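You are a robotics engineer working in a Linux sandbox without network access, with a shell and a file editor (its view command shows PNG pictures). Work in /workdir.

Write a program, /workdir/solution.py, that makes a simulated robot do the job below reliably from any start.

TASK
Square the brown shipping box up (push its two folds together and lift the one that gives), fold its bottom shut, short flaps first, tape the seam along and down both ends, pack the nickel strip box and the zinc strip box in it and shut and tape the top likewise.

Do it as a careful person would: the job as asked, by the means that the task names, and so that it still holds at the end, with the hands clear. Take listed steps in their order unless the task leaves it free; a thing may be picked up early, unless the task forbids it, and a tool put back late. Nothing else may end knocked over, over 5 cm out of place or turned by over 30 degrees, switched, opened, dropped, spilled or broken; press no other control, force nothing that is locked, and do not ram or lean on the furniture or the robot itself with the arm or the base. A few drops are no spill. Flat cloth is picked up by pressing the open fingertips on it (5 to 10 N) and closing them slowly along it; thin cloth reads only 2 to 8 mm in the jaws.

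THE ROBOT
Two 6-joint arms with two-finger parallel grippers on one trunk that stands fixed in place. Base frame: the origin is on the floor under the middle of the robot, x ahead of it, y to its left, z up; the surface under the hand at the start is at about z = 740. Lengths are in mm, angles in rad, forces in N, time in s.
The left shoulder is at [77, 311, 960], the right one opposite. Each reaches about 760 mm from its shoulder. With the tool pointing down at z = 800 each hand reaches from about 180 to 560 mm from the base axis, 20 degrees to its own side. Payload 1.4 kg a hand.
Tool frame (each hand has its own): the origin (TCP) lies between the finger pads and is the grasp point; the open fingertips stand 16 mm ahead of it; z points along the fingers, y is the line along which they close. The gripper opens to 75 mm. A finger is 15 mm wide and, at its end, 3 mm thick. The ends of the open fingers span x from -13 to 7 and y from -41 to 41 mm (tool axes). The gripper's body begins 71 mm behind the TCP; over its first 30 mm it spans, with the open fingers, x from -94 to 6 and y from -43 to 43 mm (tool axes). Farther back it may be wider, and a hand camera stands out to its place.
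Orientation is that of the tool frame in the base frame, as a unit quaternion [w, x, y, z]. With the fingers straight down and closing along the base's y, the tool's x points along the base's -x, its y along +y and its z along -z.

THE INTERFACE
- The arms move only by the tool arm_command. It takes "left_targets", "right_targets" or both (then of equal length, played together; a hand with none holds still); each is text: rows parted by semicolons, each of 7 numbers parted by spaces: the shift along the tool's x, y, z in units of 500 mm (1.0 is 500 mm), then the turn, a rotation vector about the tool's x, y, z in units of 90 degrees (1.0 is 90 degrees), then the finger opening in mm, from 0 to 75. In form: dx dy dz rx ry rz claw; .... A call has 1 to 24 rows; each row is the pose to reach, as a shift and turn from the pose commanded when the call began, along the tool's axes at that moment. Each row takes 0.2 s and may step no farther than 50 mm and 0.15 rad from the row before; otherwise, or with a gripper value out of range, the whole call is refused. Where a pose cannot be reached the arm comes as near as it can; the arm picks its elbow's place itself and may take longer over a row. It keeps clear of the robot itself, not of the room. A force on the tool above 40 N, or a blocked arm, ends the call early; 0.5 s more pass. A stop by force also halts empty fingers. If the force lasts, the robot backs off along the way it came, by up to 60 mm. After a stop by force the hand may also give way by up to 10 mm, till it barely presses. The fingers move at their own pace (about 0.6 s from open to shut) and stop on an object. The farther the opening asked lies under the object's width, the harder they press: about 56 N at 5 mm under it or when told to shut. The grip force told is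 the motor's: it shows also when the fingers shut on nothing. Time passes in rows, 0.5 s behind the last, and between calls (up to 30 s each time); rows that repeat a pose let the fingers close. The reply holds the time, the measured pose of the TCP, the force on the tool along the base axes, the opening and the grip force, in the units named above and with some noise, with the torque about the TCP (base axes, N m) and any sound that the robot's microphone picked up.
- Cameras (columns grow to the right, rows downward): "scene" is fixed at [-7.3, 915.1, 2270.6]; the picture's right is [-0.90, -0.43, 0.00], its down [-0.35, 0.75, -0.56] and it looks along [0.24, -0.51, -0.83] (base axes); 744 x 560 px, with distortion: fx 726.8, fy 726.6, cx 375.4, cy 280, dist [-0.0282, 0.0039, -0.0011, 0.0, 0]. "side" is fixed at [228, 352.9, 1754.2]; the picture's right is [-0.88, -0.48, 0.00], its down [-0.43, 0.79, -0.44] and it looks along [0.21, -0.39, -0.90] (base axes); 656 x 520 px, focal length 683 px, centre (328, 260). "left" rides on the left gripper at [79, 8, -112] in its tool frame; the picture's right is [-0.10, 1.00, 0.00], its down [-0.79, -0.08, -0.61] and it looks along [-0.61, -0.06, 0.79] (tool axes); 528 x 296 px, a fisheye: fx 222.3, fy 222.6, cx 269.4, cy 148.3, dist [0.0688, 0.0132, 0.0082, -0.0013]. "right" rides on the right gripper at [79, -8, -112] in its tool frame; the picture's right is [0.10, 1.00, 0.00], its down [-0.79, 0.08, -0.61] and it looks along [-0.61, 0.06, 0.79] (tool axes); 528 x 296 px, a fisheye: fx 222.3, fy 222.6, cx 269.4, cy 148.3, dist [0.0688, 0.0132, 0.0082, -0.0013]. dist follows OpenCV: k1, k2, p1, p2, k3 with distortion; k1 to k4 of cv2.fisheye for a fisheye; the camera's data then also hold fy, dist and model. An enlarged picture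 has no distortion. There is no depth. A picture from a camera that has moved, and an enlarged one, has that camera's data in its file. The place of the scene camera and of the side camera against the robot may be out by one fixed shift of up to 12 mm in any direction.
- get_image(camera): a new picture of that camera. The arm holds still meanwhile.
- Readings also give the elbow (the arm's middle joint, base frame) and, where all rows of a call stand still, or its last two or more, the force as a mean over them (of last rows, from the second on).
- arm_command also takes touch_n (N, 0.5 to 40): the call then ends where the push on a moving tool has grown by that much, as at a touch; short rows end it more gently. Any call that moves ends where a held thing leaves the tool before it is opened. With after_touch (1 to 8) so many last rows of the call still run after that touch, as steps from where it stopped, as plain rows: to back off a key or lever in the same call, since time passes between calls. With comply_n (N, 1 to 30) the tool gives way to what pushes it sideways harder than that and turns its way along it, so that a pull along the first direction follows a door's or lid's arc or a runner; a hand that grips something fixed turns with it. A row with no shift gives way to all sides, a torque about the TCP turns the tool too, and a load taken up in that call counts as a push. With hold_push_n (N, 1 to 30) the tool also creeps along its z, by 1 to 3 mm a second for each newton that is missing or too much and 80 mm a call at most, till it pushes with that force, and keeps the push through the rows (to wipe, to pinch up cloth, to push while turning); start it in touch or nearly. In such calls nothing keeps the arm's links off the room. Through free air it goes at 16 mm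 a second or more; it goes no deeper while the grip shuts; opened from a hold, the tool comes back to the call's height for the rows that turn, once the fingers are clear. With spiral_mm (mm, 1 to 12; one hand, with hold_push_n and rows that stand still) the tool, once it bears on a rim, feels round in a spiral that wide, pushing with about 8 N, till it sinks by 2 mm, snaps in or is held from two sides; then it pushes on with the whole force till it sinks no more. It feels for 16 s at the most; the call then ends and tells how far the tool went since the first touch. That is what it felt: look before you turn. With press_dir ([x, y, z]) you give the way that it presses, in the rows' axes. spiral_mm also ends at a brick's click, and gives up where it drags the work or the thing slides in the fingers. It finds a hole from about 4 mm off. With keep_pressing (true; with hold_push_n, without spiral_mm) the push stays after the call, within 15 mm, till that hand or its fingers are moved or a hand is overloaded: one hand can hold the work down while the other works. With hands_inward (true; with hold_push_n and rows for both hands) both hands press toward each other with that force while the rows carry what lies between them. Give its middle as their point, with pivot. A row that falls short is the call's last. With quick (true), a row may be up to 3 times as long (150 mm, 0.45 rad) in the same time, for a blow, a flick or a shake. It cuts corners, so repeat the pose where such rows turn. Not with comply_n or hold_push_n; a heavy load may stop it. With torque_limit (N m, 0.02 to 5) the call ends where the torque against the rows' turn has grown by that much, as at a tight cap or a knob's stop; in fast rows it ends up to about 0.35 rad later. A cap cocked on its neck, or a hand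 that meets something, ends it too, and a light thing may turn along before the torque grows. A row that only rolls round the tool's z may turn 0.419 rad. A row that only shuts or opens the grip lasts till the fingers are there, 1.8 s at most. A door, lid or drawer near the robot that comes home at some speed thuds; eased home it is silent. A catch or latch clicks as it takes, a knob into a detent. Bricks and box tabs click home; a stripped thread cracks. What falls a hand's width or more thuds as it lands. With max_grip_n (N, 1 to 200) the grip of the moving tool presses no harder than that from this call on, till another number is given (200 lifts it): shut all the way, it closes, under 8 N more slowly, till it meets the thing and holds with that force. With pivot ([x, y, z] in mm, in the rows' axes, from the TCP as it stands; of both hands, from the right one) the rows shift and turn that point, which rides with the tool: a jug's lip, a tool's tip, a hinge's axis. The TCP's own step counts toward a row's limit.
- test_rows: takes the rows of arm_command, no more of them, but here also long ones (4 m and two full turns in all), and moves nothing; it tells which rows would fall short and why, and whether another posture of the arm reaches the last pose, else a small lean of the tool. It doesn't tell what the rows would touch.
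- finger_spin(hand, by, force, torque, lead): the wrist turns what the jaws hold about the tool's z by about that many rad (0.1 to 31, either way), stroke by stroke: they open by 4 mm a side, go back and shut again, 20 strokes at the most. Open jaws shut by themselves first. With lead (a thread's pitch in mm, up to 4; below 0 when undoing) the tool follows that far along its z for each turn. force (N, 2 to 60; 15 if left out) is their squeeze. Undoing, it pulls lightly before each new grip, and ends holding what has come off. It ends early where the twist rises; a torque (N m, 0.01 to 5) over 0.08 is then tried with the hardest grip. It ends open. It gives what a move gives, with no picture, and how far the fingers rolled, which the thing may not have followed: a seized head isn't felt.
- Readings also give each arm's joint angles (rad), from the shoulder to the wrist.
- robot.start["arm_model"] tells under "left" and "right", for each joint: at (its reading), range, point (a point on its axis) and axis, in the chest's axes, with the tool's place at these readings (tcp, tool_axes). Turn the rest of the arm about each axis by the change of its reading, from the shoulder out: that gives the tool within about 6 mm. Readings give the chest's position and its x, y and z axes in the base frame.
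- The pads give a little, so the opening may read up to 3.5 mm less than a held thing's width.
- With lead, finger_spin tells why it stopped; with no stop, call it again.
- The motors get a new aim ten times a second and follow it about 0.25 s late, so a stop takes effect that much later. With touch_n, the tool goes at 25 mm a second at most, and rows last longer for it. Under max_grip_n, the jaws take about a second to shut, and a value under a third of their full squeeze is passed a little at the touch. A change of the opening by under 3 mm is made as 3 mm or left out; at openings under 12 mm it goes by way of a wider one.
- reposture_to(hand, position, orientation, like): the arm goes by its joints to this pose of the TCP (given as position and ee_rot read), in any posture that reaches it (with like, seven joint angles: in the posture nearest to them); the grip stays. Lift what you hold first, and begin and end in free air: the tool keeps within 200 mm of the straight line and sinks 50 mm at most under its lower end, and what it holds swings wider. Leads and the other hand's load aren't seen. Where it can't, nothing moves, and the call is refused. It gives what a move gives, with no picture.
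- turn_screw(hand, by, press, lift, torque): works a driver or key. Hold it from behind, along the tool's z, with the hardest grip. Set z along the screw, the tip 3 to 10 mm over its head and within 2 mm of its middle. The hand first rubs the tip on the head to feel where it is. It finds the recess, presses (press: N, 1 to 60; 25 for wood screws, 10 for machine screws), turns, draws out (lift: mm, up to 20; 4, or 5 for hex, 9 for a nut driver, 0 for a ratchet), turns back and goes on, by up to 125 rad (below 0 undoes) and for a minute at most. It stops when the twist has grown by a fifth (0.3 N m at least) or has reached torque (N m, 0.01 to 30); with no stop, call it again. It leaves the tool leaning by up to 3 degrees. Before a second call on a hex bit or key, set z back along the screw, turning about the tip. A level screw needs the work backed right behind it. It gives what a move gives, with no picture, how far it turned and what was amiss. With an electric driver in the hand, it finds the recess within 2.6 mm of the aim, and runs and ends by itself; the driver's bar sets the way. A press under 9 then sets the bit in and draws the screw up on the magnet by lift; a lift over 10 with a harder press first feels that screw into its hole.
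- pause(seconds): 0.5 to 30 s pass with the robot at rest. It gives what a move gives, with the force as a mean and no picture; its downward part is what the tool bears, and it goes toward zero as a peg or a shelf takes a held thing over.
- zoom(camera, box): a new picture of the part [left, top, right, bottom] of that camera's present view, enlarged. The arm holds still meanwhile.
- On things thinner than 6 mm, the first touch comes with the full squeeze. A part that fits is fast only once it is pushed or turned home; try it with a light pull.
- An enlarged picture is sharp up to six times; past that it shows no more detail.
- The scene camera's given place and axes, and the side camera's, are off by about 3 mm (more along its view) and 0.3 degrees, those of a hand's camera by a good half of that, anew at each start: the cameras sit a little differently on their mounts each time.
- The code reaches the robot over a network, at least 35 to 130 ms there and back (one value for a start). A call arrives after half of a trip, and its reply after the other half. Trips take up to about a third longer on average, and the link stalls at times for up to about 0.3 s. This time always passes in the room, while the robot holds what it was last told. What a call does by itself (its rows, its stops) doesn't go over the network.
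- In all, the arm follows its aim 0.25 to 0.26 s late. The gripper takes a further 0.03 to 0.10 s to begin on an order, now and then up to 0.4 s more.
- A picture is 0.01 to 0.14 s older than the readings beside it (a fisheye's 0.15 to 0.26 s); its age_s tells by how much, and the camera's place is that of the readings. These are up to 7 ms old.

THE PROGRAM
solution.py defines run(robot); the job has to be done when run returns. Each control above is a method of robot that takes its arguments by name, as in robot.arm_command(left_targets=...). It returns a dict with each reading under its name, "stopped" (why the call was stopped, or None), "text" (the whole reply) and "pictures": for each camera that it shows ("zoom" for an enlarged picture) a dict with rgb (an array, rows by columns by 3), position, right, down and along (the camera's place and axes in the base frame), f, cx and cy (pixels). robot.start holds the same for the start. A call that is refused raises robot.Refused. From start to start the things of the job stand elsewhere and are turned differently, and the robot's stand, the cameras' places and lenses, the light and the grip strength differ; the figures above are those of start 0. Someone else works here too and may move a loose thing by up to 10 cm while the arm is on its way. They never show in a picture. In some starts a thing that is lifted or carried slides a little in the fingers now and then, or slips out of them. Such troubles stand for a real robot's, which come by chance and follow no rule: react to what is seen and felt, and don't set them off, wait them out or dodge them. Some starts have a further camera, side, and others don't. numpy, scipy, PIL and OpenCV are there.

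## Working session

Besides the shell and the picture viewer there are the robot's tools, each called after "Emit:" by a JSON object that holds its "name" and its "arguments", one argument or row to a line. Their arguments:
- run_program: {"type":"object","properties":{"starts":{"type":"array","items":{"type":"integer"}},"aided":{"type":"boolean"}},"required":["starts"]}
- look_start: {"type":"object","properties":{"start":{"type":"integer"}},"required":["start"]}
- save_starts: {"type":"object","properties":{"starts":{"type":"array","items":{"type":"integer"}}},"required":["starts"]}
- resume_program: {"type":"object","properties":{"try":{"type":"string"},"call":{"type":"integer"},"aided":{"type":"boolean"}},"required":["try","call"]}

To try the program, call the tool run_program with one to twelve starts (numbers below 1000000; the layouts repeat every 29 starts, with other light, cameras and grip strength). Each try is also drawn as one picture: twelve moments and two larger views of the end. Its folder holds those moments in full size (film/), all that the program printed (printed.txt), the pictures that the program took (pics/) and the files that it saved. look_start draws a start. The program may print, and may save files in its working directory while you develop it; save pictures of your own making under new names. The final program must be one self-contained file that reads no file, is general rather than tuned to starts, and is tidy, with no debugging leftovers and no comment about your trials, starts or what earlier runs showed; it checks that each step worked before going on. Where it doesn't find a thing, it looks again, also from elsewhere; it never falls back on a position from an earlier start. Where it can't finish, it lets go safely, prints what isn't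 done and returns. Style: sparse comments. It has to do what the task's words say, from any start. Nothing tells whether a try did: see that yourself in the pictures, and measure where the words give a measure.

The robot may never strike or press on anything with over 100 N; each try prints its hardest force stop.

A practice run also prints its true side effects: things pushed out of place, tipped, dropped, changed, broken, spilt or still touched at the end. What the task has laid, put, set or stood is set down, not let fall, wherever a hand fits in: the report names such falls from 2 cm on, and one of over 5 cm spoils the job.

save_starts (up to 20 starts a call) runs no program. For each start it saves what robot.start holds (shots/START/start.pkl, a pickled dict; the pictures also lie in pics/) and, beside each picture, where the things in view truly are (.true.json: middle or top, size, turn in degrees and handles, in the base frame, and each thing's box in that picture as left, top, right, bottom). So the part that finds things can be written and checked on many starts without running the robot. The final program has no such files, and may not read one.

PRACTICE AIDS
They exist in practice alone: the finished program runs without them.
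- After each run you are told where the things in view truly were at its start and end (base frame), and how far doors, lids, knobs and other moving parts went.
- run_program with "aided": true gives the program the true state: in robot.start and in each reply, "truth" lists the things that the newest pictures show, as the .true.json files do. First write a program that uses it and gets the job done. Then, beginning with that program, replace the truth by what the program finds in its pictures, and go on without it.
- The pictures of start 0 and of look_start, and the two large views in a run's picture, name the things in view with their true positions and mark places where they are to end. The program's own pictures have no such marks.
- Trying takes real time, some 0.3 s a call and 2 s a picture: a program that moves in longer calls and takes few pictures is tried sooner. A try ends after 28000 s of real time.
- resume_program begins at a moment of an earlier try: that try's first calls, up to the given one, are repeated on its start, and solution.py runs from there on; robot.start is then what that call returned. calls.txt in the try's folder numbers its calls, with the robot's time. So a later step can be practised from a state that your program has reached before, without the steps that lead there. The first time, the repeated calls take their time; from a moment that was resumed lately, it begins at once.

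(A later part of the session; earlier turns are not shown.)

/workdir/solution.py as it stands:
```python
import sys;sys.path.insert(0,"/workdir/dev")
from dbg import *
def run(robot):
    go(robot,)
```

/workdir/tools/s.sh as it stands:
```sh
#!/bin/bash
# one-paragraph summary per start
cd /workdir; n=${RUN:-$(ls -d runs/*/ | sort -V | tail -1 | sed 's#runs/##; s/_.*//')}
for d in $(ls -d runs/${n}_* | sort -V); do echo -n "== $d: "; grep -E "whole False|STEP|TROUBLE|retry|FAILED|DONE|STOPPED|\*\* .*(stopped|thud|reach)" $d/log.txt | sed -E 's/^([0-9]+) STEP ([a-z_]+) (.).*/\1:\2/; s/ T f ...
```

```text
truly, at the end (base frame, mm): brown shipping box middle [481.0, 78.0, 787.0], turned -49.0 degrees; nickel strip box middle [445.0, 21.0, 764.0], turned -139.0 degrees; brown shipping box inside top [427.0, 30.0, 748.0], turned -49.0 degrees; zinc strip box middle [405.0, 58.0, 765.0], turned -139.0 degrees; brown shipping box left wall middle [360.0, 106.0, 787.0], turned to 89.8 degrees (shut 90.0, open 0.0); brown shipping box left top flap middle [383.0, 80.0, 831.0], turned to 87.1 degrees (shut 90.0, open 0.0); brown shipping box front top flap middle [459.0, 59.0, 855.0], turned to 52.9 degrees (shut 90.0, open 0.0); brown shipping box back top flap middle [395.0, 1.0, 855.0], turned to 52.9 degrees (shut 90.0, open 0.0); red tape gun middle [523.0, -490.0, 769.0], turned 17.0 degrees; brown shipping box back wall middle [373.0, -18.0, 787.0], turned to 90.2 degrees (shut 90.0, open 0.0); brown shipping box left bottom flap middle [383.0, 80.0, 745.0], turned to 89.7 degrees (shut 90.0, open 0.0); brown shipping box right top flap middle [471.0, -20.0, 831.0], turned to 87.1 degrees (shut 90.0, open 0.0); brown shipping box right wall middle [494.0, -47.0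, 787.0], turned to 89.8 degrees (shut 90.0, open 0.0); brown shipping box front bottom flap middle [454.0, 54.0, 742.0], turned to 90.0 degrees (shut 90.0, open 0.0); brown shipping box back bottom flap middle [400.0, 6.0, 742.0], turned to 90.0 degrees (shut 90.0, open 0.0)
truly, parts that move: brown shipping box left bottom flap turns from 90 (shut) to 0 (open) degrees: 0 at the start, 0 to 142.4 on the way, 89.7 at the end; brown shipping box front bottom flap turns from 90 (shut) to 0 (open) degrees: 0 at the start, -0.4 to 90.3 on the way, 90 at the end; brown shipping box left wall turns from 90 (shut) to 0 (open) degrees: 2 at the start, 2 to 135 on the way, 89.8 at the end; brown shipping box back bottom flap turns from 90 (shut) to 0 (open) degrees: 0 at the start, -2 to 90.4 on the way, 90 at the end; brown shipping box back wall turns from 90 (shut) to 0 (open) degrees: 178 at the start, 45 to 178 on the way, 90.2 at the end; brown shipping box left top flap turns from 90 (shut) to 0 (open) degrees: 0 at the start, 0 to 129.4 on the way, 87.1 at the end; brown shipping box right bottom flap turns from 90 (shut) to 0 (open) degrees: -0 at the start, -0 to 143.4 on the way, 89.7 at the end; brown shipping box front top flap turns from 90 (shut) to 0 (open) degrees: 0 at the start, -1.5 to 90.4 on the way, 52.9 at the end

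start 66: the program ran to its end; ended at 1681 s after 926 calls; force stops 0; side effects: none; picture: runs/099_start66/film.png
truly, at the start (base frame, mm): brown shipping box middle [300.0, -5.0, 742.0], turned -90.0 degrees; nickel strip box middle [273.0, 173.0, 758.0], turned 99.0 degrees; brown shipping box inside top [260.0, -5.0, 813.0], turned -90.0 degrees; zinc strip box middle [386.0, 233.0, 758.0], turned -80.0 degrees; brown shipping box left wall middle [300.0, 25.0, 748.0], turned to 2.0 degrees (shut 90.0, open 0.0); brown shipping box back wall middle [300.0, -145.0, 751.0], turned to 178.0 degrees (shut 90.0, open 0.0); brown shipping box front bottom flap middle [219.0, -5.0, 742.0], turned to 0.0 degrees (shut 90.0, open 0.0); brown shipping box left bottom flap middle [223.0, 25.0, 748.0], turned to 0.0 degrees (shut 90.0, open 0.0); brown shipping box back bottom flap middle [219.0, -145.0, 751.0], turned to 0.0 degrees (shut 90.0, open 0.0); brown shipping box front top flap middle [381.0, -5.0, 742.0], turned to 0.0 degrees (shut 90.0, open 0.0); brown shipping box left top flap middle [377.0, 25.0, 748.0], turned to 0.0 degrees (shut 90.0, open 0.0); brown shipping box back top flap middle [381.0, -145.0, 751.0], turned to 0.0 degrees (shut 90.0, open 0.0); red tape gun middle [339.0, -388.0, 769.0], turned 5.0 degrees; box leaflet middle [664.0, -35.0, 873.0], turned -90.0 degrees
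truly, at the end (base frame, mm): brown shipping box middle [430.0, -96.0, 787.0], turned -163.0 degrees; nickel strip box middle [380.0, -47.0, 765.0], turned 105.0 degrees; zinc strip box middle [431.0, -26.0, 764.0], turned 107.0 degrees; red tape gun middle [357.0, -368.0, 769.0], turned 5.0 degrees; brown shipping box right top flap middle [346.0, -46.0, 829.0], turned to 90.0 degrees (shut 90.0, open 0.0); brown shipping box front top flap middle [420.0, -62.0, 833.0], turned to 90.2 degrees (shut 90.0, open 0.0); brown shipping box right wall middle [311.0, -56.0, 787.0], turned to 89.8 degrees (shut 90.0, open 0.0); brown shipping box back wall middle [388.0, 42.0, 787.0], turned to 90.2 degrees (shut 90.0, open 0.0); brown shipping box back top flap middle [398.0, 8.0, 833.0], turned to 90.3 degrees (shut 90.0, open 0.0); brown shipping box front bottom flap middle [420.0, -62.0, 742.0], turned to 90.0 degrees (shut 90.0, open 0.0); brown shipping box left top flap middle [472.0, -8.0, 829.0], turned to 90.0 degrees (shut 90.0, open 0.0); brown shipping box back bottom flap middle [398.0, 8.0, 742.0], turned to 90.0 degrees (shut 90.0, open 0.0)
truly, parts that move: brown shipping box left wall turns from 90 (shut) to 0 (open) degrees: 2 at the start, 2 to 135 on the way, 89.8 at the end; brown shipping box back wall turns from 90 (shut) to 0 (open) degrees: 178 at the start, 45 to 178 on the way, 90.2 at the end; brown shipping box front bottom flap turns from 90 (shut) to 0 (open) degrees: 0 at the start, -3.3 to 90.3 on the way, 90 at the end; brown shipping box left bottom flap turns from 90 (shut) to 0 (open) degrees: 0 at the start, 0 to 142.6 on the way, 89.7 at the end; brown shipping box back bottom flap turns from 90 (shut) to 0 (open) degrees: 0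 at the start, -4.8 to 90.4 on the way, 90 at the end; brown shipping box front top flap turns from 90 (shut) to 0 (open) degrees: 0 at the start, -2 to 90.3 on the way, 90.2 at the end; brown shipping box left top flap turns from 90 (shut) to 0 (open) degrees: 0 at the start, 0 to 129.4 on the way, 90 at the end; brown shipping box back top flap turns from 90 (shut) to 0 (open) degrees: 0 at the start, -2.1 to 90.3 on the way, 90.3 at the end

start 67: the program ran to its end; ended at 1414 s after 757 calls; force stops 0; side effects: none; picture: runs/099_start67/film.png
truly, at the start (base frame, mm): brown shipping box middle [442.0, -98.0, 742.0], turned -95.0 degrees; nickel strip box middle [337.0, 114.0, 758.0], turned 86.0 degrees; brown shipping box inside top [403.0, -95.0, 813.0], turned -95.0 degrees; zinc strip box middle [448.0, 142.0, 758.0], turned 105.0 degrees; brown shipping box back bottom flap middle [349.0, -231.0, 751.0], turned to 0.0 degrees (shut 90.0, open 0.0); brown shipping box front bottom flap middle [361.0, -91.0, 742.0], turned to 0.0 degrees (shut 90.0, open 0.0); brown shipping box left bottom flap middle [367.0, -61.0, 748.0], turned to 0.0 degrees (shut 90.0, open 0.0); brown shipping box right bottom flap middle [351.0, -261.0, 744.0], turned to -0.0 degrees (shut 90.0, open 0.0); brown shipping box back wall middle [430.0, -237.0, 751.0], turned to 178.0 degrees (shut 90.0, open 0.0); brown shipping box left wall middle [445.0, -68.0, 748.0], turned to 2.0 degrees (shut 90.0, open 0.0); brown shipping box right wall middle [428.0, -268.0, 744.0], turned to 2.0 degrees (shut 90.0, open 0.0); brown shipping box left top flap middle [522.0, -74.0, 748.0], turned to 0.0 degrees (shut 90.0, open 0.0); brown shipping box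 back top flap middle [511.0, -244.0, 751.0], turned to 0.0 degrees (shut 90.0, open 0.0); brown shipping box front top flap middle [523.0, -105.0, 742.0], turned to 0.0 degrees (shut 90.0, open 0.0); red tape gun middle [468.0, -417.0, 769.0], turned 7.0 degrees; box leaflet middle [706.0, -36.0, 873.0], turned -89.0 degrees
truly, at the end (base frame, mm): brown shipping box middle [429.0, -48.0, 787.0], turned 6.0 degrees; nickel strip box middle [470.0, -106.0, 765.0], turned 97.0 degrees; brown shipping box inside top [437.0, -119.0, 748.0], turned 6.0 degrees; zinc strip box middle [416.0, -118.0, 764.0], turned 96.0 degrees; brown shipping box left top flap middle [371.0, -126.0, 829.0], turned to 90.0 degrees (shut 90.0, open 0.0); brown shipping box back top flap middle [441.0, -155.0, 833.0], turned to 90.0 degrees (shut 90.0, open 0.0); brown shipping box left wall middle [336.0, -130.0, 787.0], turned to 89.8 degrees (shut 90.0, open 0.0); brown shipping box back wall middle [444.0, -191.0, 787.0], turned to 90.2 degrees (shut 90.0, open 0.0); brown shipping box front top flap middle [433.0, -83.0, 833.0], turned to 90.3 degrees (shut 90.0, open 0.0); red tape gun middle [483.0, -421.0, 769.0], turned 7.0 degrees; brown shipping box left bottom flap middle [371.0, -126.0, 745.0], turned to 89.7 degrees (shut 90.0, open 0.0); brown shipping box right top flap middle [503.0, -112.0, 829.0], turned to 90.0 degrees (shut 90.0, open 0.0); brown shipping box back bottom flap middle [441.0, -155.0, 742.0], turned to 90.0 degrees (shut 90.0, open 0.0); brown shipping box front bottom flap middle [433.0, -83.0, 742.0], turned to 90.0 degrees (shut 90.0, open 0.0)
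truly, parts that move: brown shipping box back bottom flap turns from 90 (shut) to 0 (open) degrees: 0 at the start, -3.1 to 90.4 on the way, 90 at the end; brown shipping box front bottom flap turns from 90 (shut) to 0 (open) degrees: 0 at the start, -0.4 to 90.3 on the way, 90 at the end; brown shipping box left bottom flap turns from 90 (shut) to 0 (open) degrees: 0 at the start, 0 to 141.7 on the way, 89.7 at the end; brown shipping box right bottom flap turns from 90 (shut) to 0 (open) degrees: -0 at the start, -0 to 143.3 on the way, 89.7 at the end; brown shipping box back wall turns from 90 (shut) to 0 (open) degrees: 178 at the start, 45 to 178 on the way, 90.2 at the end; brown shipping box left wall turns from 90 (shut) to 0 (open) degrees: 2 at the start, 2 to 135 on the way, 89.8 at the end; brown shipping box right wall turns from 90 (shut) to 0 (open) degrees: 2 at the start, 2 to 135 on the way, 89.1 at the end; brown shipping box left top flap turns from 90 (shut) to 0 (open) degrees: 0 at the start, 0 to 129.4 on the way, 90 at the end

start 68: the program ran to its end; ended at 807 s after 506 calls; force stops 0; side effects: none; picture: runs/099_start68/film.png
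truly, at the start (base frame, mm): brown shipping box middle [452.0, -91.0, 742.0], turned -106.0 degrees; nickel strip box middle [375.0, 137.0, 758.0], turned -178.0 degrees; brown shipping box inside top [414.0, -80.0, 813.0], turned -106.0 degrees; zinc strip box middle [552.0, 120.0, 758.0], turned 119.0 degrees; red tape gun middle [439.0, -438.0, 769.0], turned 5.0 degrees; brown shipping box left bottom flap middle [386.0, -41.0, 748.0], turned to 0.0 degrees (shut 90.0, open 0.0); brown shipping box front bottom flap middle [374.0, -68.0, 742.0], turned to 0.0 degrees (shut 90.0, open 0.0); brown shipping box left wall middle [460.0, -62.0, 748.0], turned to 2.0 degrees (shut 90.0, open 0.0); brown shipping box right wall middle [405.0, -255.0, 744.0], turned to 2.0 degrees (shut 90.0, open 0.0); brown shipping box right top flap middle [479.0, -276.0, 744.0], turned to -0.0 degrees (shut 90.0, open 0.0); brown shipping box right bottom flap middle [330.0, -233.0, 744.0], turned to -0.0 degrees (shut 90.0, open 0.0); brown shipping box back wall middle [413.0, -225.0, 751.0], turned to 178.0 degrees (shut 90.0, open 0.0); brown shipping box left top flap middle [534.0, -84.0, 748.0], turned to 0.0 degrees (shut 90.0, open 0.0); brown shipping box back top flap middle [491.0, -248.0, 751.0], turned to 0.0 degrees (shut 90.0, open 0.0); brown shipping box back bottom flap middle [335.0, -203.0, 751.0], turned to 0.0 degrees (shut 90.0, open 0.0); brown shipping box front top flap middle [530.0, -114.0, 742.0], turned to 0.0 degrees (shut 90.0, open 0.0)
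truly, at the end (base frame, mm): brown shipping box middle [426.0, 157.0, 763.0], turned -94.0 degrees; nickel strip box middle [335.0, 254.0, 758.0], turned 0.0 degrees; brown shipping box inside top [386.0, 144.0, 833.0], turned -94.0 degrees; zinc strip box middle [509.0, 251.0, 758.0], turned 0.0 degrees; brown shipping box left bottom flap middle [351.0, 190.0, 792.0], turned to 0.3 degrees (shut 90.0, open 0.0); brown shipping box left wall middle [428.0, 184.0, 792.0], turned to 15.2 degrees (shut 90.0, open 0.0); brown shipping box front bottom flap middle [345.0, 163.0, 764.0], turned to 0.6 degrees (shut 90.0, open 0.0); red tape gun middle [439.0, -438.0, 769.0], turned 5.0 degrees; brown shipping box left top flap middle [506.0, 179.0, 792.0], turned to 0.1 degrees (shut 90.0, open 0.0); brown shipping box front top flap middle [507.0, 151.0, 764.0], turned to 0.9 degrees (shut 90.0, open 0.0); brown shipping box back bottom flap middle [335.0, 23.0, 774.0], turned to -0.1 degrees (shut 90.0, open 0.0); brown shipping box back wall middle [416.0, 17.0, 774.0], turned to 164.8 degrees (shut 90.0, open 0.0); brown shipping box right bottom flap middle [337.0, -5.0, 746.0], turned to 1.1 degrees (shut 90.0, open 0.0); brown shipping box right wall middle [414.0, -11.0, 745.0], turned to 15.2 degrees (shut 90.0, open 0.0)
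truly, parts that move: brown shipping box left bottom flap turns from 90 (shut) to 0 (open) degrees: 0 at the start, 0 to 0.5 on the way, 0.3 at the end; brown shipping box front bottom flap turns from 90 (shut) to 0 (open) degrees: 0 at the start, -0.1 to 0.6 on the way, 0.6 at the end; brown shipping box left wall turns from 90 (shut) to 0 (open) degrees: 2 at the start, 2 to 33.5 on the way, 15.2 at the end; brown shipping box right wall turns from 90 (shut) to 0 (open) degrees: 2 at the start, 2 to 33.5 on the way, 15.2 at the end; brown shipping box right top flap turns from 90 (shut) to 0 (open) degrees: -0 at the start, -0 to 1.1 on the way, 1.1 at the end; brown shipping box right bottom flap turns from 90 (shut) to 0 (open) degrees: -0 at the start, -0 to 1.1 on the way, 1.1 at the end; brown shipping box back wall turns from 90 (shut) to 0 (open) degrees: 178 at the start, 146.5 to 178 on the way, 164.8 at the end; brown shipping box left top flap turns from 90 (shut) to 0 (open) degrees: 0 at the start, 0 to 0.1 on the way, 0.1 at the end

start 69: the program ran to its end; ended at 1379 s after 727 calls; force stops 0; side effects: none; picture: runs/099_start69/film.png
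truly, at the start (base frame, mm): brown shipping box middle [359.0, -221.0, 742.0], turned -94.0 degrees; nickel strip box middle [367.0, 61.0, 758.0], turned -10.0 degrees; brown shipping box inside top [320.0, -219.0, 813.0], turned -94.0 degrees; zinc strip box middle [499.0, -3.0, 758.0], turned 87.0 degrees; brown shipping box front bottom flap middle [278.0, -216.0, 742.0], turned to 0.0 degrees (shut 90.0, open 0.0); brown shipping box back bottom flap middle [268.0, -355.0, 751.0], turned to 0.0 degrees (shut 90.0, open 0.0); brown shipping box left bottom flap middle [284.0, -186.0, 748.0], turned to 0.0 degrees (shut 90.0, open 0.0); brown shipping box back wall middle [349.0, -361.0, 751.0], turned to 178.0 degrees (shut 90.0, open 0.0); brown shipping box left wall middle [361.0, -191.0, 748.0], turned to 2.0 degrees (shut 90.0, open 0.0); brown shipping box left top flap middle [438.0, -197.0, 748.0], turned to 0.0 degrees (shut 90.0, open 0.0); brown shipping box front top flap middle [440.0, -227.0, 742.0], turned to 0.0 degrees (shut 90.0, open 0.0); brown shipping box back top flap middle [430.0, -367.0, 751.0], turned to 0.0 degrees (shut 90.0, open 0.0); red tape gun middle [463.0, -534.0, 769.0], turned 8.0 degrees
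truly, at the end (base frame, mm): brown shipping box middle [441.0, -69.0, 787.0], turned 2.0 degrees; nickel strip box middle [463.0, -130.0, 764.0], turned -88.0 degrees; brown shipping box inside top [444.0, -141.0, 748.0], turned 2.0 degrees; zinc strip box middle [407.0, -142.0, 765.0], turned 92.0 degrees; brown shipping box left top flap middle [378.0, -143.0, 829.0], turned to 89.7 degrees (shut 90.0, open 0.0); brown shipping box back top flap middle [445.0, -177.0, 833.0], turned to 90.0 degrees (shut 90.0, open 0.0); brown shipping box left wall middle [342.0, -145.0, 787.0], turned to 89.9 degrees (shut 90.0, open 0.0); brown shipping box back wall middle [447.0, -213.0, 787.0], turned to 90.1 degrees (shut 90.0, open 0.0); brown shipping box front top flap middle [442.0, -105.0, 833.0], turned to 90.0 degrees (shut 90.0, open 0.0); brown shipping box left bottom flap middle [378.0, -143.0, 745.0], turned to 89.7 degrees (shut 90.0, open 0.0); brown shipping box right top flap middle [510.0, -138.0, 829.0], turned to 89.7 degrees (shut 90.0, open 0.0); brown shipping box back bottom flap middle [445.0, -177.0, 742.0], turned to 90.0 degrees (shut 90.0, open 0.0); red tape gun middle [481.0, -541.0, 769.0], turned 11.0 degrees; brown shipping box front bottom flap middle [442.0, -105.0, 742.0], turned to 90.0 degrees (shut 90.0, open 0.0); brown shipping box right wall middle [546.0, -137.0, 787.0], turned to 89.9 degrees (shut 90.0, open 0.0)
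truly, parts that move: brown shipping box front bottom flap turns from 90 (shut) to 0 (open) degrees: 0 at the start, -0.7 to 90.3 on the way, 90 at the end; brown shipping box back bottom flap turns from 90 (shut) to 0 (open) degrees: 0 at the start, -2.3 to 90.3 on the way, 90 at the end; brown shipping box left bottom flap turns from 90 (shut) to 0 (open) degrees: 0 at the start, 0 to 142.2 on the way, 89.7 at the end; brown shipping box back wall turns from 90 (shut) to 0 (open) degrees: 178 at the start, 45 to 178 on the way, 90.1 at the end; brown shipping box left wall turns from 90 (shut) to 0 (open) degrees: 2 at the start, 2 to 135 on the way, 89.9 at the end; brown shipping box left top flap turns from 90 (shut) to 0 (open) degrees: 0 at the start, 0 to 129.4 on the way, 89.7 at the end; brown shipping box front top flap turns from 90 (shut) to 0 (open) degrees: 0 at the start, -1.2 to 90.3 on the way, 90 at the end; brown shipping box back top flap turns from 90 (shut) to 0 (open) degrees: 0 at the start, -2.4 to 90.3 on the way, 90 at the end

start 71: the program ran to its end; ended at 1379 s after 726 calls; force stops 0; side effects: none; picture: runs/099_start71/film.png
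truly, at the start (base frame, mm): brown shipping box middle [400.0, -55.0, 742.0], turned -90.0 degrees; nickel strip box middle [559.0, 193.0, 758.0], turned -63.0 degrees; brown shipping box inside top [360.0, -55.0, 813.0], turned -90.0 degrees; zinc strip box middle [347.0, 111.0, 758.0], turned 79.0 degrees; brown shipping box back wall middle [400.0, -195.0, 751.0], turned to 178.0 degrees (shut 90.0, open 0.0); brown shipping box back bottom flap middle [319.0, -195.0, 751.0], turned to 0.0 degrees (shut 90.0, open 0.0); brown shipping box back top flap middle [481.0, -195.0, 751.0], turned to 0.0 degrees (shut 90.0, open 0.0); brown shipping box front bottom flap middle [319.0, -55.0, 742.0], turned to 0.0 degrees (shut 90.0, open 0.0); brown shipping box left bottom flap middle [323.0, -25.0, 748.0], turned to 0.0 degrees (shut 90.0, open 0.0); brown shipping box left wall middle [400.0, -25.0, 748.0], turned to 2.0 degrees (shut 90.0, open 0.0); brown shipping box front top flap middle [481.0, -55.0, 742.0], turned to 0.0 degrees (shut 90.0, open 0.0); brown shipping box left top flap middle [477.0, -25.0, 748.0], turned to 0.0 degrees (shut 90.0, open 0.0); red tape gun middle [439.0, -438.0, 769.0], turned 5.0 degrees; box leaflet middle [764.0, -85.0, 873.0], turned -90.0 degrees
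truly, at the end (base frame, mm): brown shipping box middle [446.0, -89.0, 787.0], turned -1.0 degrees; nickel strip box middle [479.0, -161.0, 765.0], turned 87.0 degrees; zinc strip box middle [423.0, -158.0, 764.0], turned 89.0 degrees; brown shipping box left top flap middle [379.0, -160.0, 829.0], turned to 90.0 degrees (shut 90.0, open 0.0); brown shipping box back top flap middle [445.0, -197.0, 833.0], turned to 90.1 degrees (shut 90.0, open 0.0); brown shipping box left wall middle [344.0, -160.0, 787.0], turned to 89.8 degrees (shut 90.0, open 0.0); brown shipping box back wall middle [445.0, -233.0, 787.0], turned to 90.2 degrees (shut 90.0, open 0.0); brown shipping box front top flap middle [446.0, -125.0, 833.0], turned to 90.3 degrees (shut 90.0, open 0.0); red tape gun middle [448.0, -436.0, 769.0], turned 4.0 degrees; brown shipping box left bottom flap middle [379.0, -160.0, 745.0], turned to 89.7 degrees (shut 90.0, open 0.0); brown shipping box right top flap middle [512.0, -162.0, 829.0], turned to 90.0 degrees (shut 90.0, open 0.0); brown shipping box back bottom flap middle [445.0, -197.0, 742.0], turned to 90.0 degrees (shut 90.0, open 0.0); brown shipping box front bottom flap middle [446.0, -125.0, 742.0], turned to 90.0 degrees (shut 90.0, open 0.0); brown shipping box right wall middle [547.0, -162.0, 787.0], turned to 89.8 degrees (shut 90.0, open 0.0)
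truly, parts that move: brown shipping box back wall turns from 90 (shut) to 0 (open) degrees: 178 at the start, 45 to 178 on the way, 90.2 at the end; brown shipping box back bottom flap turns from 90 (shut) to 0 (open) degrees: 0 at the start, -3.6 to 90.4 on the way, 90 at the end; brown shipping box back top flap turns from 90 (shut) to 0 (open) degrees: 0 at the start, -2.4 to 90.3 on the way, 90.1 at the end; brown shipping box front bottom flap turns from 90 (shut) to 0 (open) degrees: 0 at the start, -0.7 to 90.3 on the way, 90 at the end; brown shipping box left bottom flap turns from 90 (shut) to 0 (open) degrees: 0 at the start, 0 to 141.8 on the way, 89.7 at the end; brown shipping box left wall turns from 90 (shut) to 0 (open) degrees: 2 at the start, 2 to 135 on the way, 89.8 at the end; brown shipping box front top flap turns from 90 (shut) to 0 (open) degrees: 0 at the start, -2.5 to 90.3 on the way, 90.3 at the end; brown shipping box left top flap turns from 90 (shut) to 0 (open) degrees: 0 at the start, 0 to 129.4 on the way, 90 at the end

start 72: the program ran to its end; ended at 761 s after 327 calls; force stops 0; side effects: none; picture: runs/099_start72/film.png
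truly, at the start (base frame, mm): brown shipping box middle [404.0, -153.0, 742.0], turned -81.0 degrees; nickel strip box middle [315.0, 91.0, 758.0], turned -105.0 degrees; brown shipping box inside top [365.0, -158.0, 813.0], turned -81.0 degrees; zinc strip box middle [475.0, 106.0, 758.0], turned 25.0 degrees; brown shipping box left bottom flap middle [323.0, -134.0, 748.0], turned to 0.0 degrees (shut 90.0, open 0.0); brown shipping box front bottom flap middle [324.0, -165.0, 742.0], turned to 0.0 degrees (shut 90.0, open 0.0); brown shipping box left wall middle [399.0, -123.0, 748.0], turned to 2.0 degrees (shut 90.0, open 0.0); brown shipping box back bottom flap middle [345.0, -303.0, 751.0], turned to 0.0 degrees (shut 90.0, open 0.0); brown shipping box back wall middle [425.0, -291.0, 751.0], turned to 178.0 degrees (shut 90.0, open 0.0); brown shipping box left top flap middle [476.0, -111.0, 748.0], turned to 0.0 degrees (shut 90.0, open 0.0); brown shipping box front top flap middle [484.0, -140.0, 742.0], turned to 0.0 degrees (shut 90.0, open 0.0); brown shipping box right bottom flap middle [353.0, -332.0, 744.0], turned to -0.0 degrees (shut 90.0, open 0.0); brown shipping box right wall middle [430.0, -321.0, 744.0], turned to 2.0 degrees (shut 90.0, open 0.0); brown shipping box back top flap middle [505.0, -279.0, 751.0], turned to 0.0 degrees (shut 90.0, open 0.0); brown shipping box right top flap middle [506.0, -309.0, 744.0], turned to -0.0 degrees (shut 90.0, open 0.0); box leaflet middle [707.0, -78.0, 873.0], turned -79.0 degrees
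truly, at the end (base frame, mm): brown shipping box middle [276.0, -89.0, 856.0], turned -102.0 degrees; nickel strip box middle [308.0, 157.0, 758.0], turned -90.0 degrees; brown shipping box inside top [346.0, -104.0, 896.0], turned -102.0 degrees; zinc strip box middle [462.0, 182.0, 758.0], turned 0.0 degrees; brown shipping box right bottom flap middle [332.0, -171.0, 900.0], turned to 86.5 degrees (shut 90.0, open 0.0); brown shipping box right wall middle [324.0, -206.0, 856.0], turned to 88.1 degrees (shut 90.0, open 0.0); brown shipping box front bottom flap middle [276.0, -89.0, 938.0], turned to -0.6 degrees (shut 90.0, open 0.0); brown shipping box back bottom flap middle [416.0, -124.0, 938.0], turned to -0.8 degrees (shut 90.0, open 0.0); brown shipping box right top flap middle [324.0, -206.0, 779.0], turned to 0.0 degrees (shut 90.0, open 0.0); brown shipping box back wall middle [415.0, -124.0, 856.0], turned to 91.9 degrees (shut 90.0, open 0.0); brown shipping box left bottom flap middle [359.0, -41.0, 901.0], turned to 85.6 degrees (shut 90.0, open 0.0); brown shipping box front top flap middle [276.0, -89.0, 775.0], turned to 0.3 degrees (shut 90.0, open 0.0); brown shipping box back top flap middle [414.0, -124.0, 775.0], turned to 1.3 degrees (shut 90.0, open 0.0); red tape gun middle [492.0, -480.0, 769.0], turned -4.0 degrees; brown shipping box left wall middle [368.0, -7.0, 856.0], turned to 88.1 degrees (shut 90.0, open 0.0); brown shipping box left top flap middle [368.0, -7.0, 779.0], turned to 0.0 degrees (shut 90.0, open 0.0)
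truly, parts that move: brown shipping box left bottom flap turns from 90 (shut) to 0 (open) degrees: 0 at the start, 0 to 141.4 on the way, 85.6 at the end; brown shipping box front bottom flap turns from 90 (shut) to 0 (open) degrees: 0 at the start, -0.6 to 0.1 on the way, -0.6 at the end; brown shipping box left wall turns from 90 (shut) to 0 (open) degrees: 2 at the start, 2 to 135 on the way, 88.1 at the end; brown shipping box back bottom flap turns from 90 (shut) to 0 (open) degrees: 0 at the start, -2 to 0.2 on the way, -0.8 at the end; brown shipping box back wall turns from 90 (shut) to 0 (open) degrees: 178 at the start, 45 to 178 on the way, 91.9 at the end; brown shipping box left top flap turns from 90 (shut) to 0 (open) degrees: 0 at the start, 0 to 0 on the way, 0 at the end; brown shipping box front top flap turns from 90 (shut) to 0 (open) degrees: 0 at the start, 0 to 2.9 on the way, 0.3 at the end; brown shipping box right bottom flap turns from 90 (shut) to 0 (open) degrees: -0 at the start, -0 to 143.7 on the way, 86.5 at the end
```

```bash
cd /workdir; sed -i 's/| cut -c1-/| grep -v "\\*\\* .*stopped" | sed -E "s,a move was stopped: stopped in ,,; s,shift_box,sh,; s,fold_short,fs,; s,open_box,open,; s,stand_up,up,; s,turn_over,over," | cut -c1-/' tools/s.sh; tools/s.sh
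```

```text
== runs/099_start58: 49:drag|81:open|111:up|129:fs|147:sh|163:seal|326:over|375:pack|405:pack|435:pack|444:sh|460:fs|478:sh|494:sh|510:seal|DONE|
== runs/099_start59: 49:drag|101:drag|133:open|163:up|182:fs|200:sh|224 TROUBLE the box was not found as it should be|231:sh|247:seal|429:over|477:pack|507:pack|540:pack|549:sh|565:fs|583:sh|599:sh|615:seal|791 retry the gun does not go down|FAILED the gun does not go down|
== runs/099_start60: 49:drag|98:open|146:up|164:fs|182:sh|198:sh|214:seal|382:over|431:pack|461:pack|492:pack|501:sh|517:fs|535:sh|551:sh|567:seal|DONE|
== runs/099_start62: 49:drag|100:open|130:up|148:fs|166:sh|182:sh|198:seal|385:over|432:pack|462:pack|495:pack|504:sh|520:fs|538:sh|554:sh|570:sh|586:seal|703 TROUBLE the tape does not stick to the box|721:seal|759 TROUBLE the tape does not stick to the box|778:seal|834 TROUBLE the tape does not stick to the box|853:seal|914 TROUBLE the tape does not stick to the box|933:seal|973 TROUBLE the tape does not stick to the box|FAILED a step keeps failing|
== runs/099_start64: 49:drag|98:open|128:up|146:fs|164:sh|180:seal|355:over|404:pack|434:pack|464:pack|473:sh|489:fs|507:sh|523:sh|539:seal|DONE|
== runs/099_start65: 49:drag|99:open|129:up|147:fs|165:sh|181:seal|352:over|401:pack|431:pack|461:pack|470:sh|486:fs|504:sh|520:sh|536:seal|576 TROUBLE the gun has turned in the jaws|594:seal|633 TROUBLE the roller has left the seam|651:seal|689 TROUBLE the roller has left the seam|706:seal|733 retry row 1 (right hand): the force on the tool passed its limit at 40 N (the readings are from after the |764 TROUBLE the roller has left the seam|768 retry row 7 (right hand): the held thing left the tool; |779:seal|787 TROUBLE the long flaps do not go down|FAILED a step keeps failing|
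== runs/099_start66: 49:drag|57 retry row 6 (left hand): the held thing left the tool; |109:open|139:up|158:fs|176:sh|193:sh|209:sh|221 ** reach right row 9 (row 9: joint 4 at its end (1 is at the shoulder); short by 10.0 mm and 0.052 rad) [(|228:seal|413:over|462:pack|493:pack|524:pack|533:sh|549:fs|567:sh|583:sh|599:seal|824 retry the gun is not back in its place|873 retry the gun is not back in its place|FAILED the gun is not back in its place|
== runs/099_start67: 49:drag|98:drag|114:drag|130:open|160:up|178:fs|196:sh|213:seal|392:over|440:pack|470:pack|501:pack|510:sh|526:fs|544:sh|560:sh|576:seal|DONE|
== runs/099_start68: 49:drag|98:open|146:drag|179:open|232:drag|241 retry the nickel was not found|250 retry the nickel was not found|259 TROUBLE the nickel was not found|266:drag|275 retry the nickel was not found|284 retry the nickel was not found|293 TROUBLE the nickel was not found|300:drag|309 retry the nickel was not found|318 retry the nickel was not found|327 TROUBLE the nickel was not found|334:drag|343 retry the nickel was not found|352 retry the nickel was not found|361 TROUBLE the nickel was not found|368:drag|377 retry the nickel was not found|386 retry the nickel was not found|395 TROUBLE the nickel was not found|402:drag|411 retry the nickel was not found|420 retry the nickel was not found|429 TROUBLE the nickel was not found|436:drag|445 retry the nickel was not found|454 retry the nickel was not found|463 TROUBLE the nickel was not found|470:drag|479 retry the nickel was not found|488 retry the nickel was not found|497 TROUBLE the nickel was not found|FAILED a step keeps failing|
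== runs/099_start69: 49:drag|99:open|145:up|163:fs|181:sh|197:seal|364:over|413:pack|444:pack|474:pack|483:sh|500:fs|518:sh|526 ** reach right the arm can't take that pose from this posture|536:sh|552:seal|DONE|
== runs/099_start71: 49:drag|97:open|127:up|145:fs|163:sh|179:seal|357:over|407:pack|440:pack|470:pack|479:sh|495:fs|513:sh|530:sh|546:seal|DONE|
== runs/099_start72: 49:drag|98:open|128:up|153 TROUBLE the box was not found as it should be|167 TROUBLE the box was not found as it should be|181 TROUBLE the box was not found as it should be|195 TROUBLE the box was not found as it should be|209 TROUBLE the box was not found as it should be|223 TROUBLE the box was not found as it should be|237 TROUBLE the box was not found as it should be|251 TROUBLE the box was not found as it should be|265 TROUBLE the box was not found as it should be|279 TROUBLE the box was not found as it should be|293 TROUBLE the box was not found as it should be|300:fs|325 TROUBLE the box was not found as it should be|FAILED a step keeps failing|
```

```bash
cd /workdir && tools/mk.sh; wc -l src/*.py dev/prog.py; cat tools/sol.sh; cat tools/mk.sh
```

```text
   121 src/a_geo.py
   321 src/b_arm.py
   225 src/c_see.py
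    76 src/d_things.py
   205 src/e_look.py
   147 src/f_moves.py
    85 src/g_plan.py
   192 src/h_hand.py
   117 src/i_tape.py
   346 src/j_job.py
  1835 dev/prog.py
  3670 total
#!/bin/bash
# writes the dev stub: args of go()
cd /workdir; tools/mk.sh; printf 'import sys;sys.path.insert(0,"/workdir/dev")\nfrom dbg import *\ndef run(robot):\n    go(robot,%s)\n' "$1" > solution.py
#!/bin/bash
cd /workdir; cat src/*.py > dev/prog.py
```

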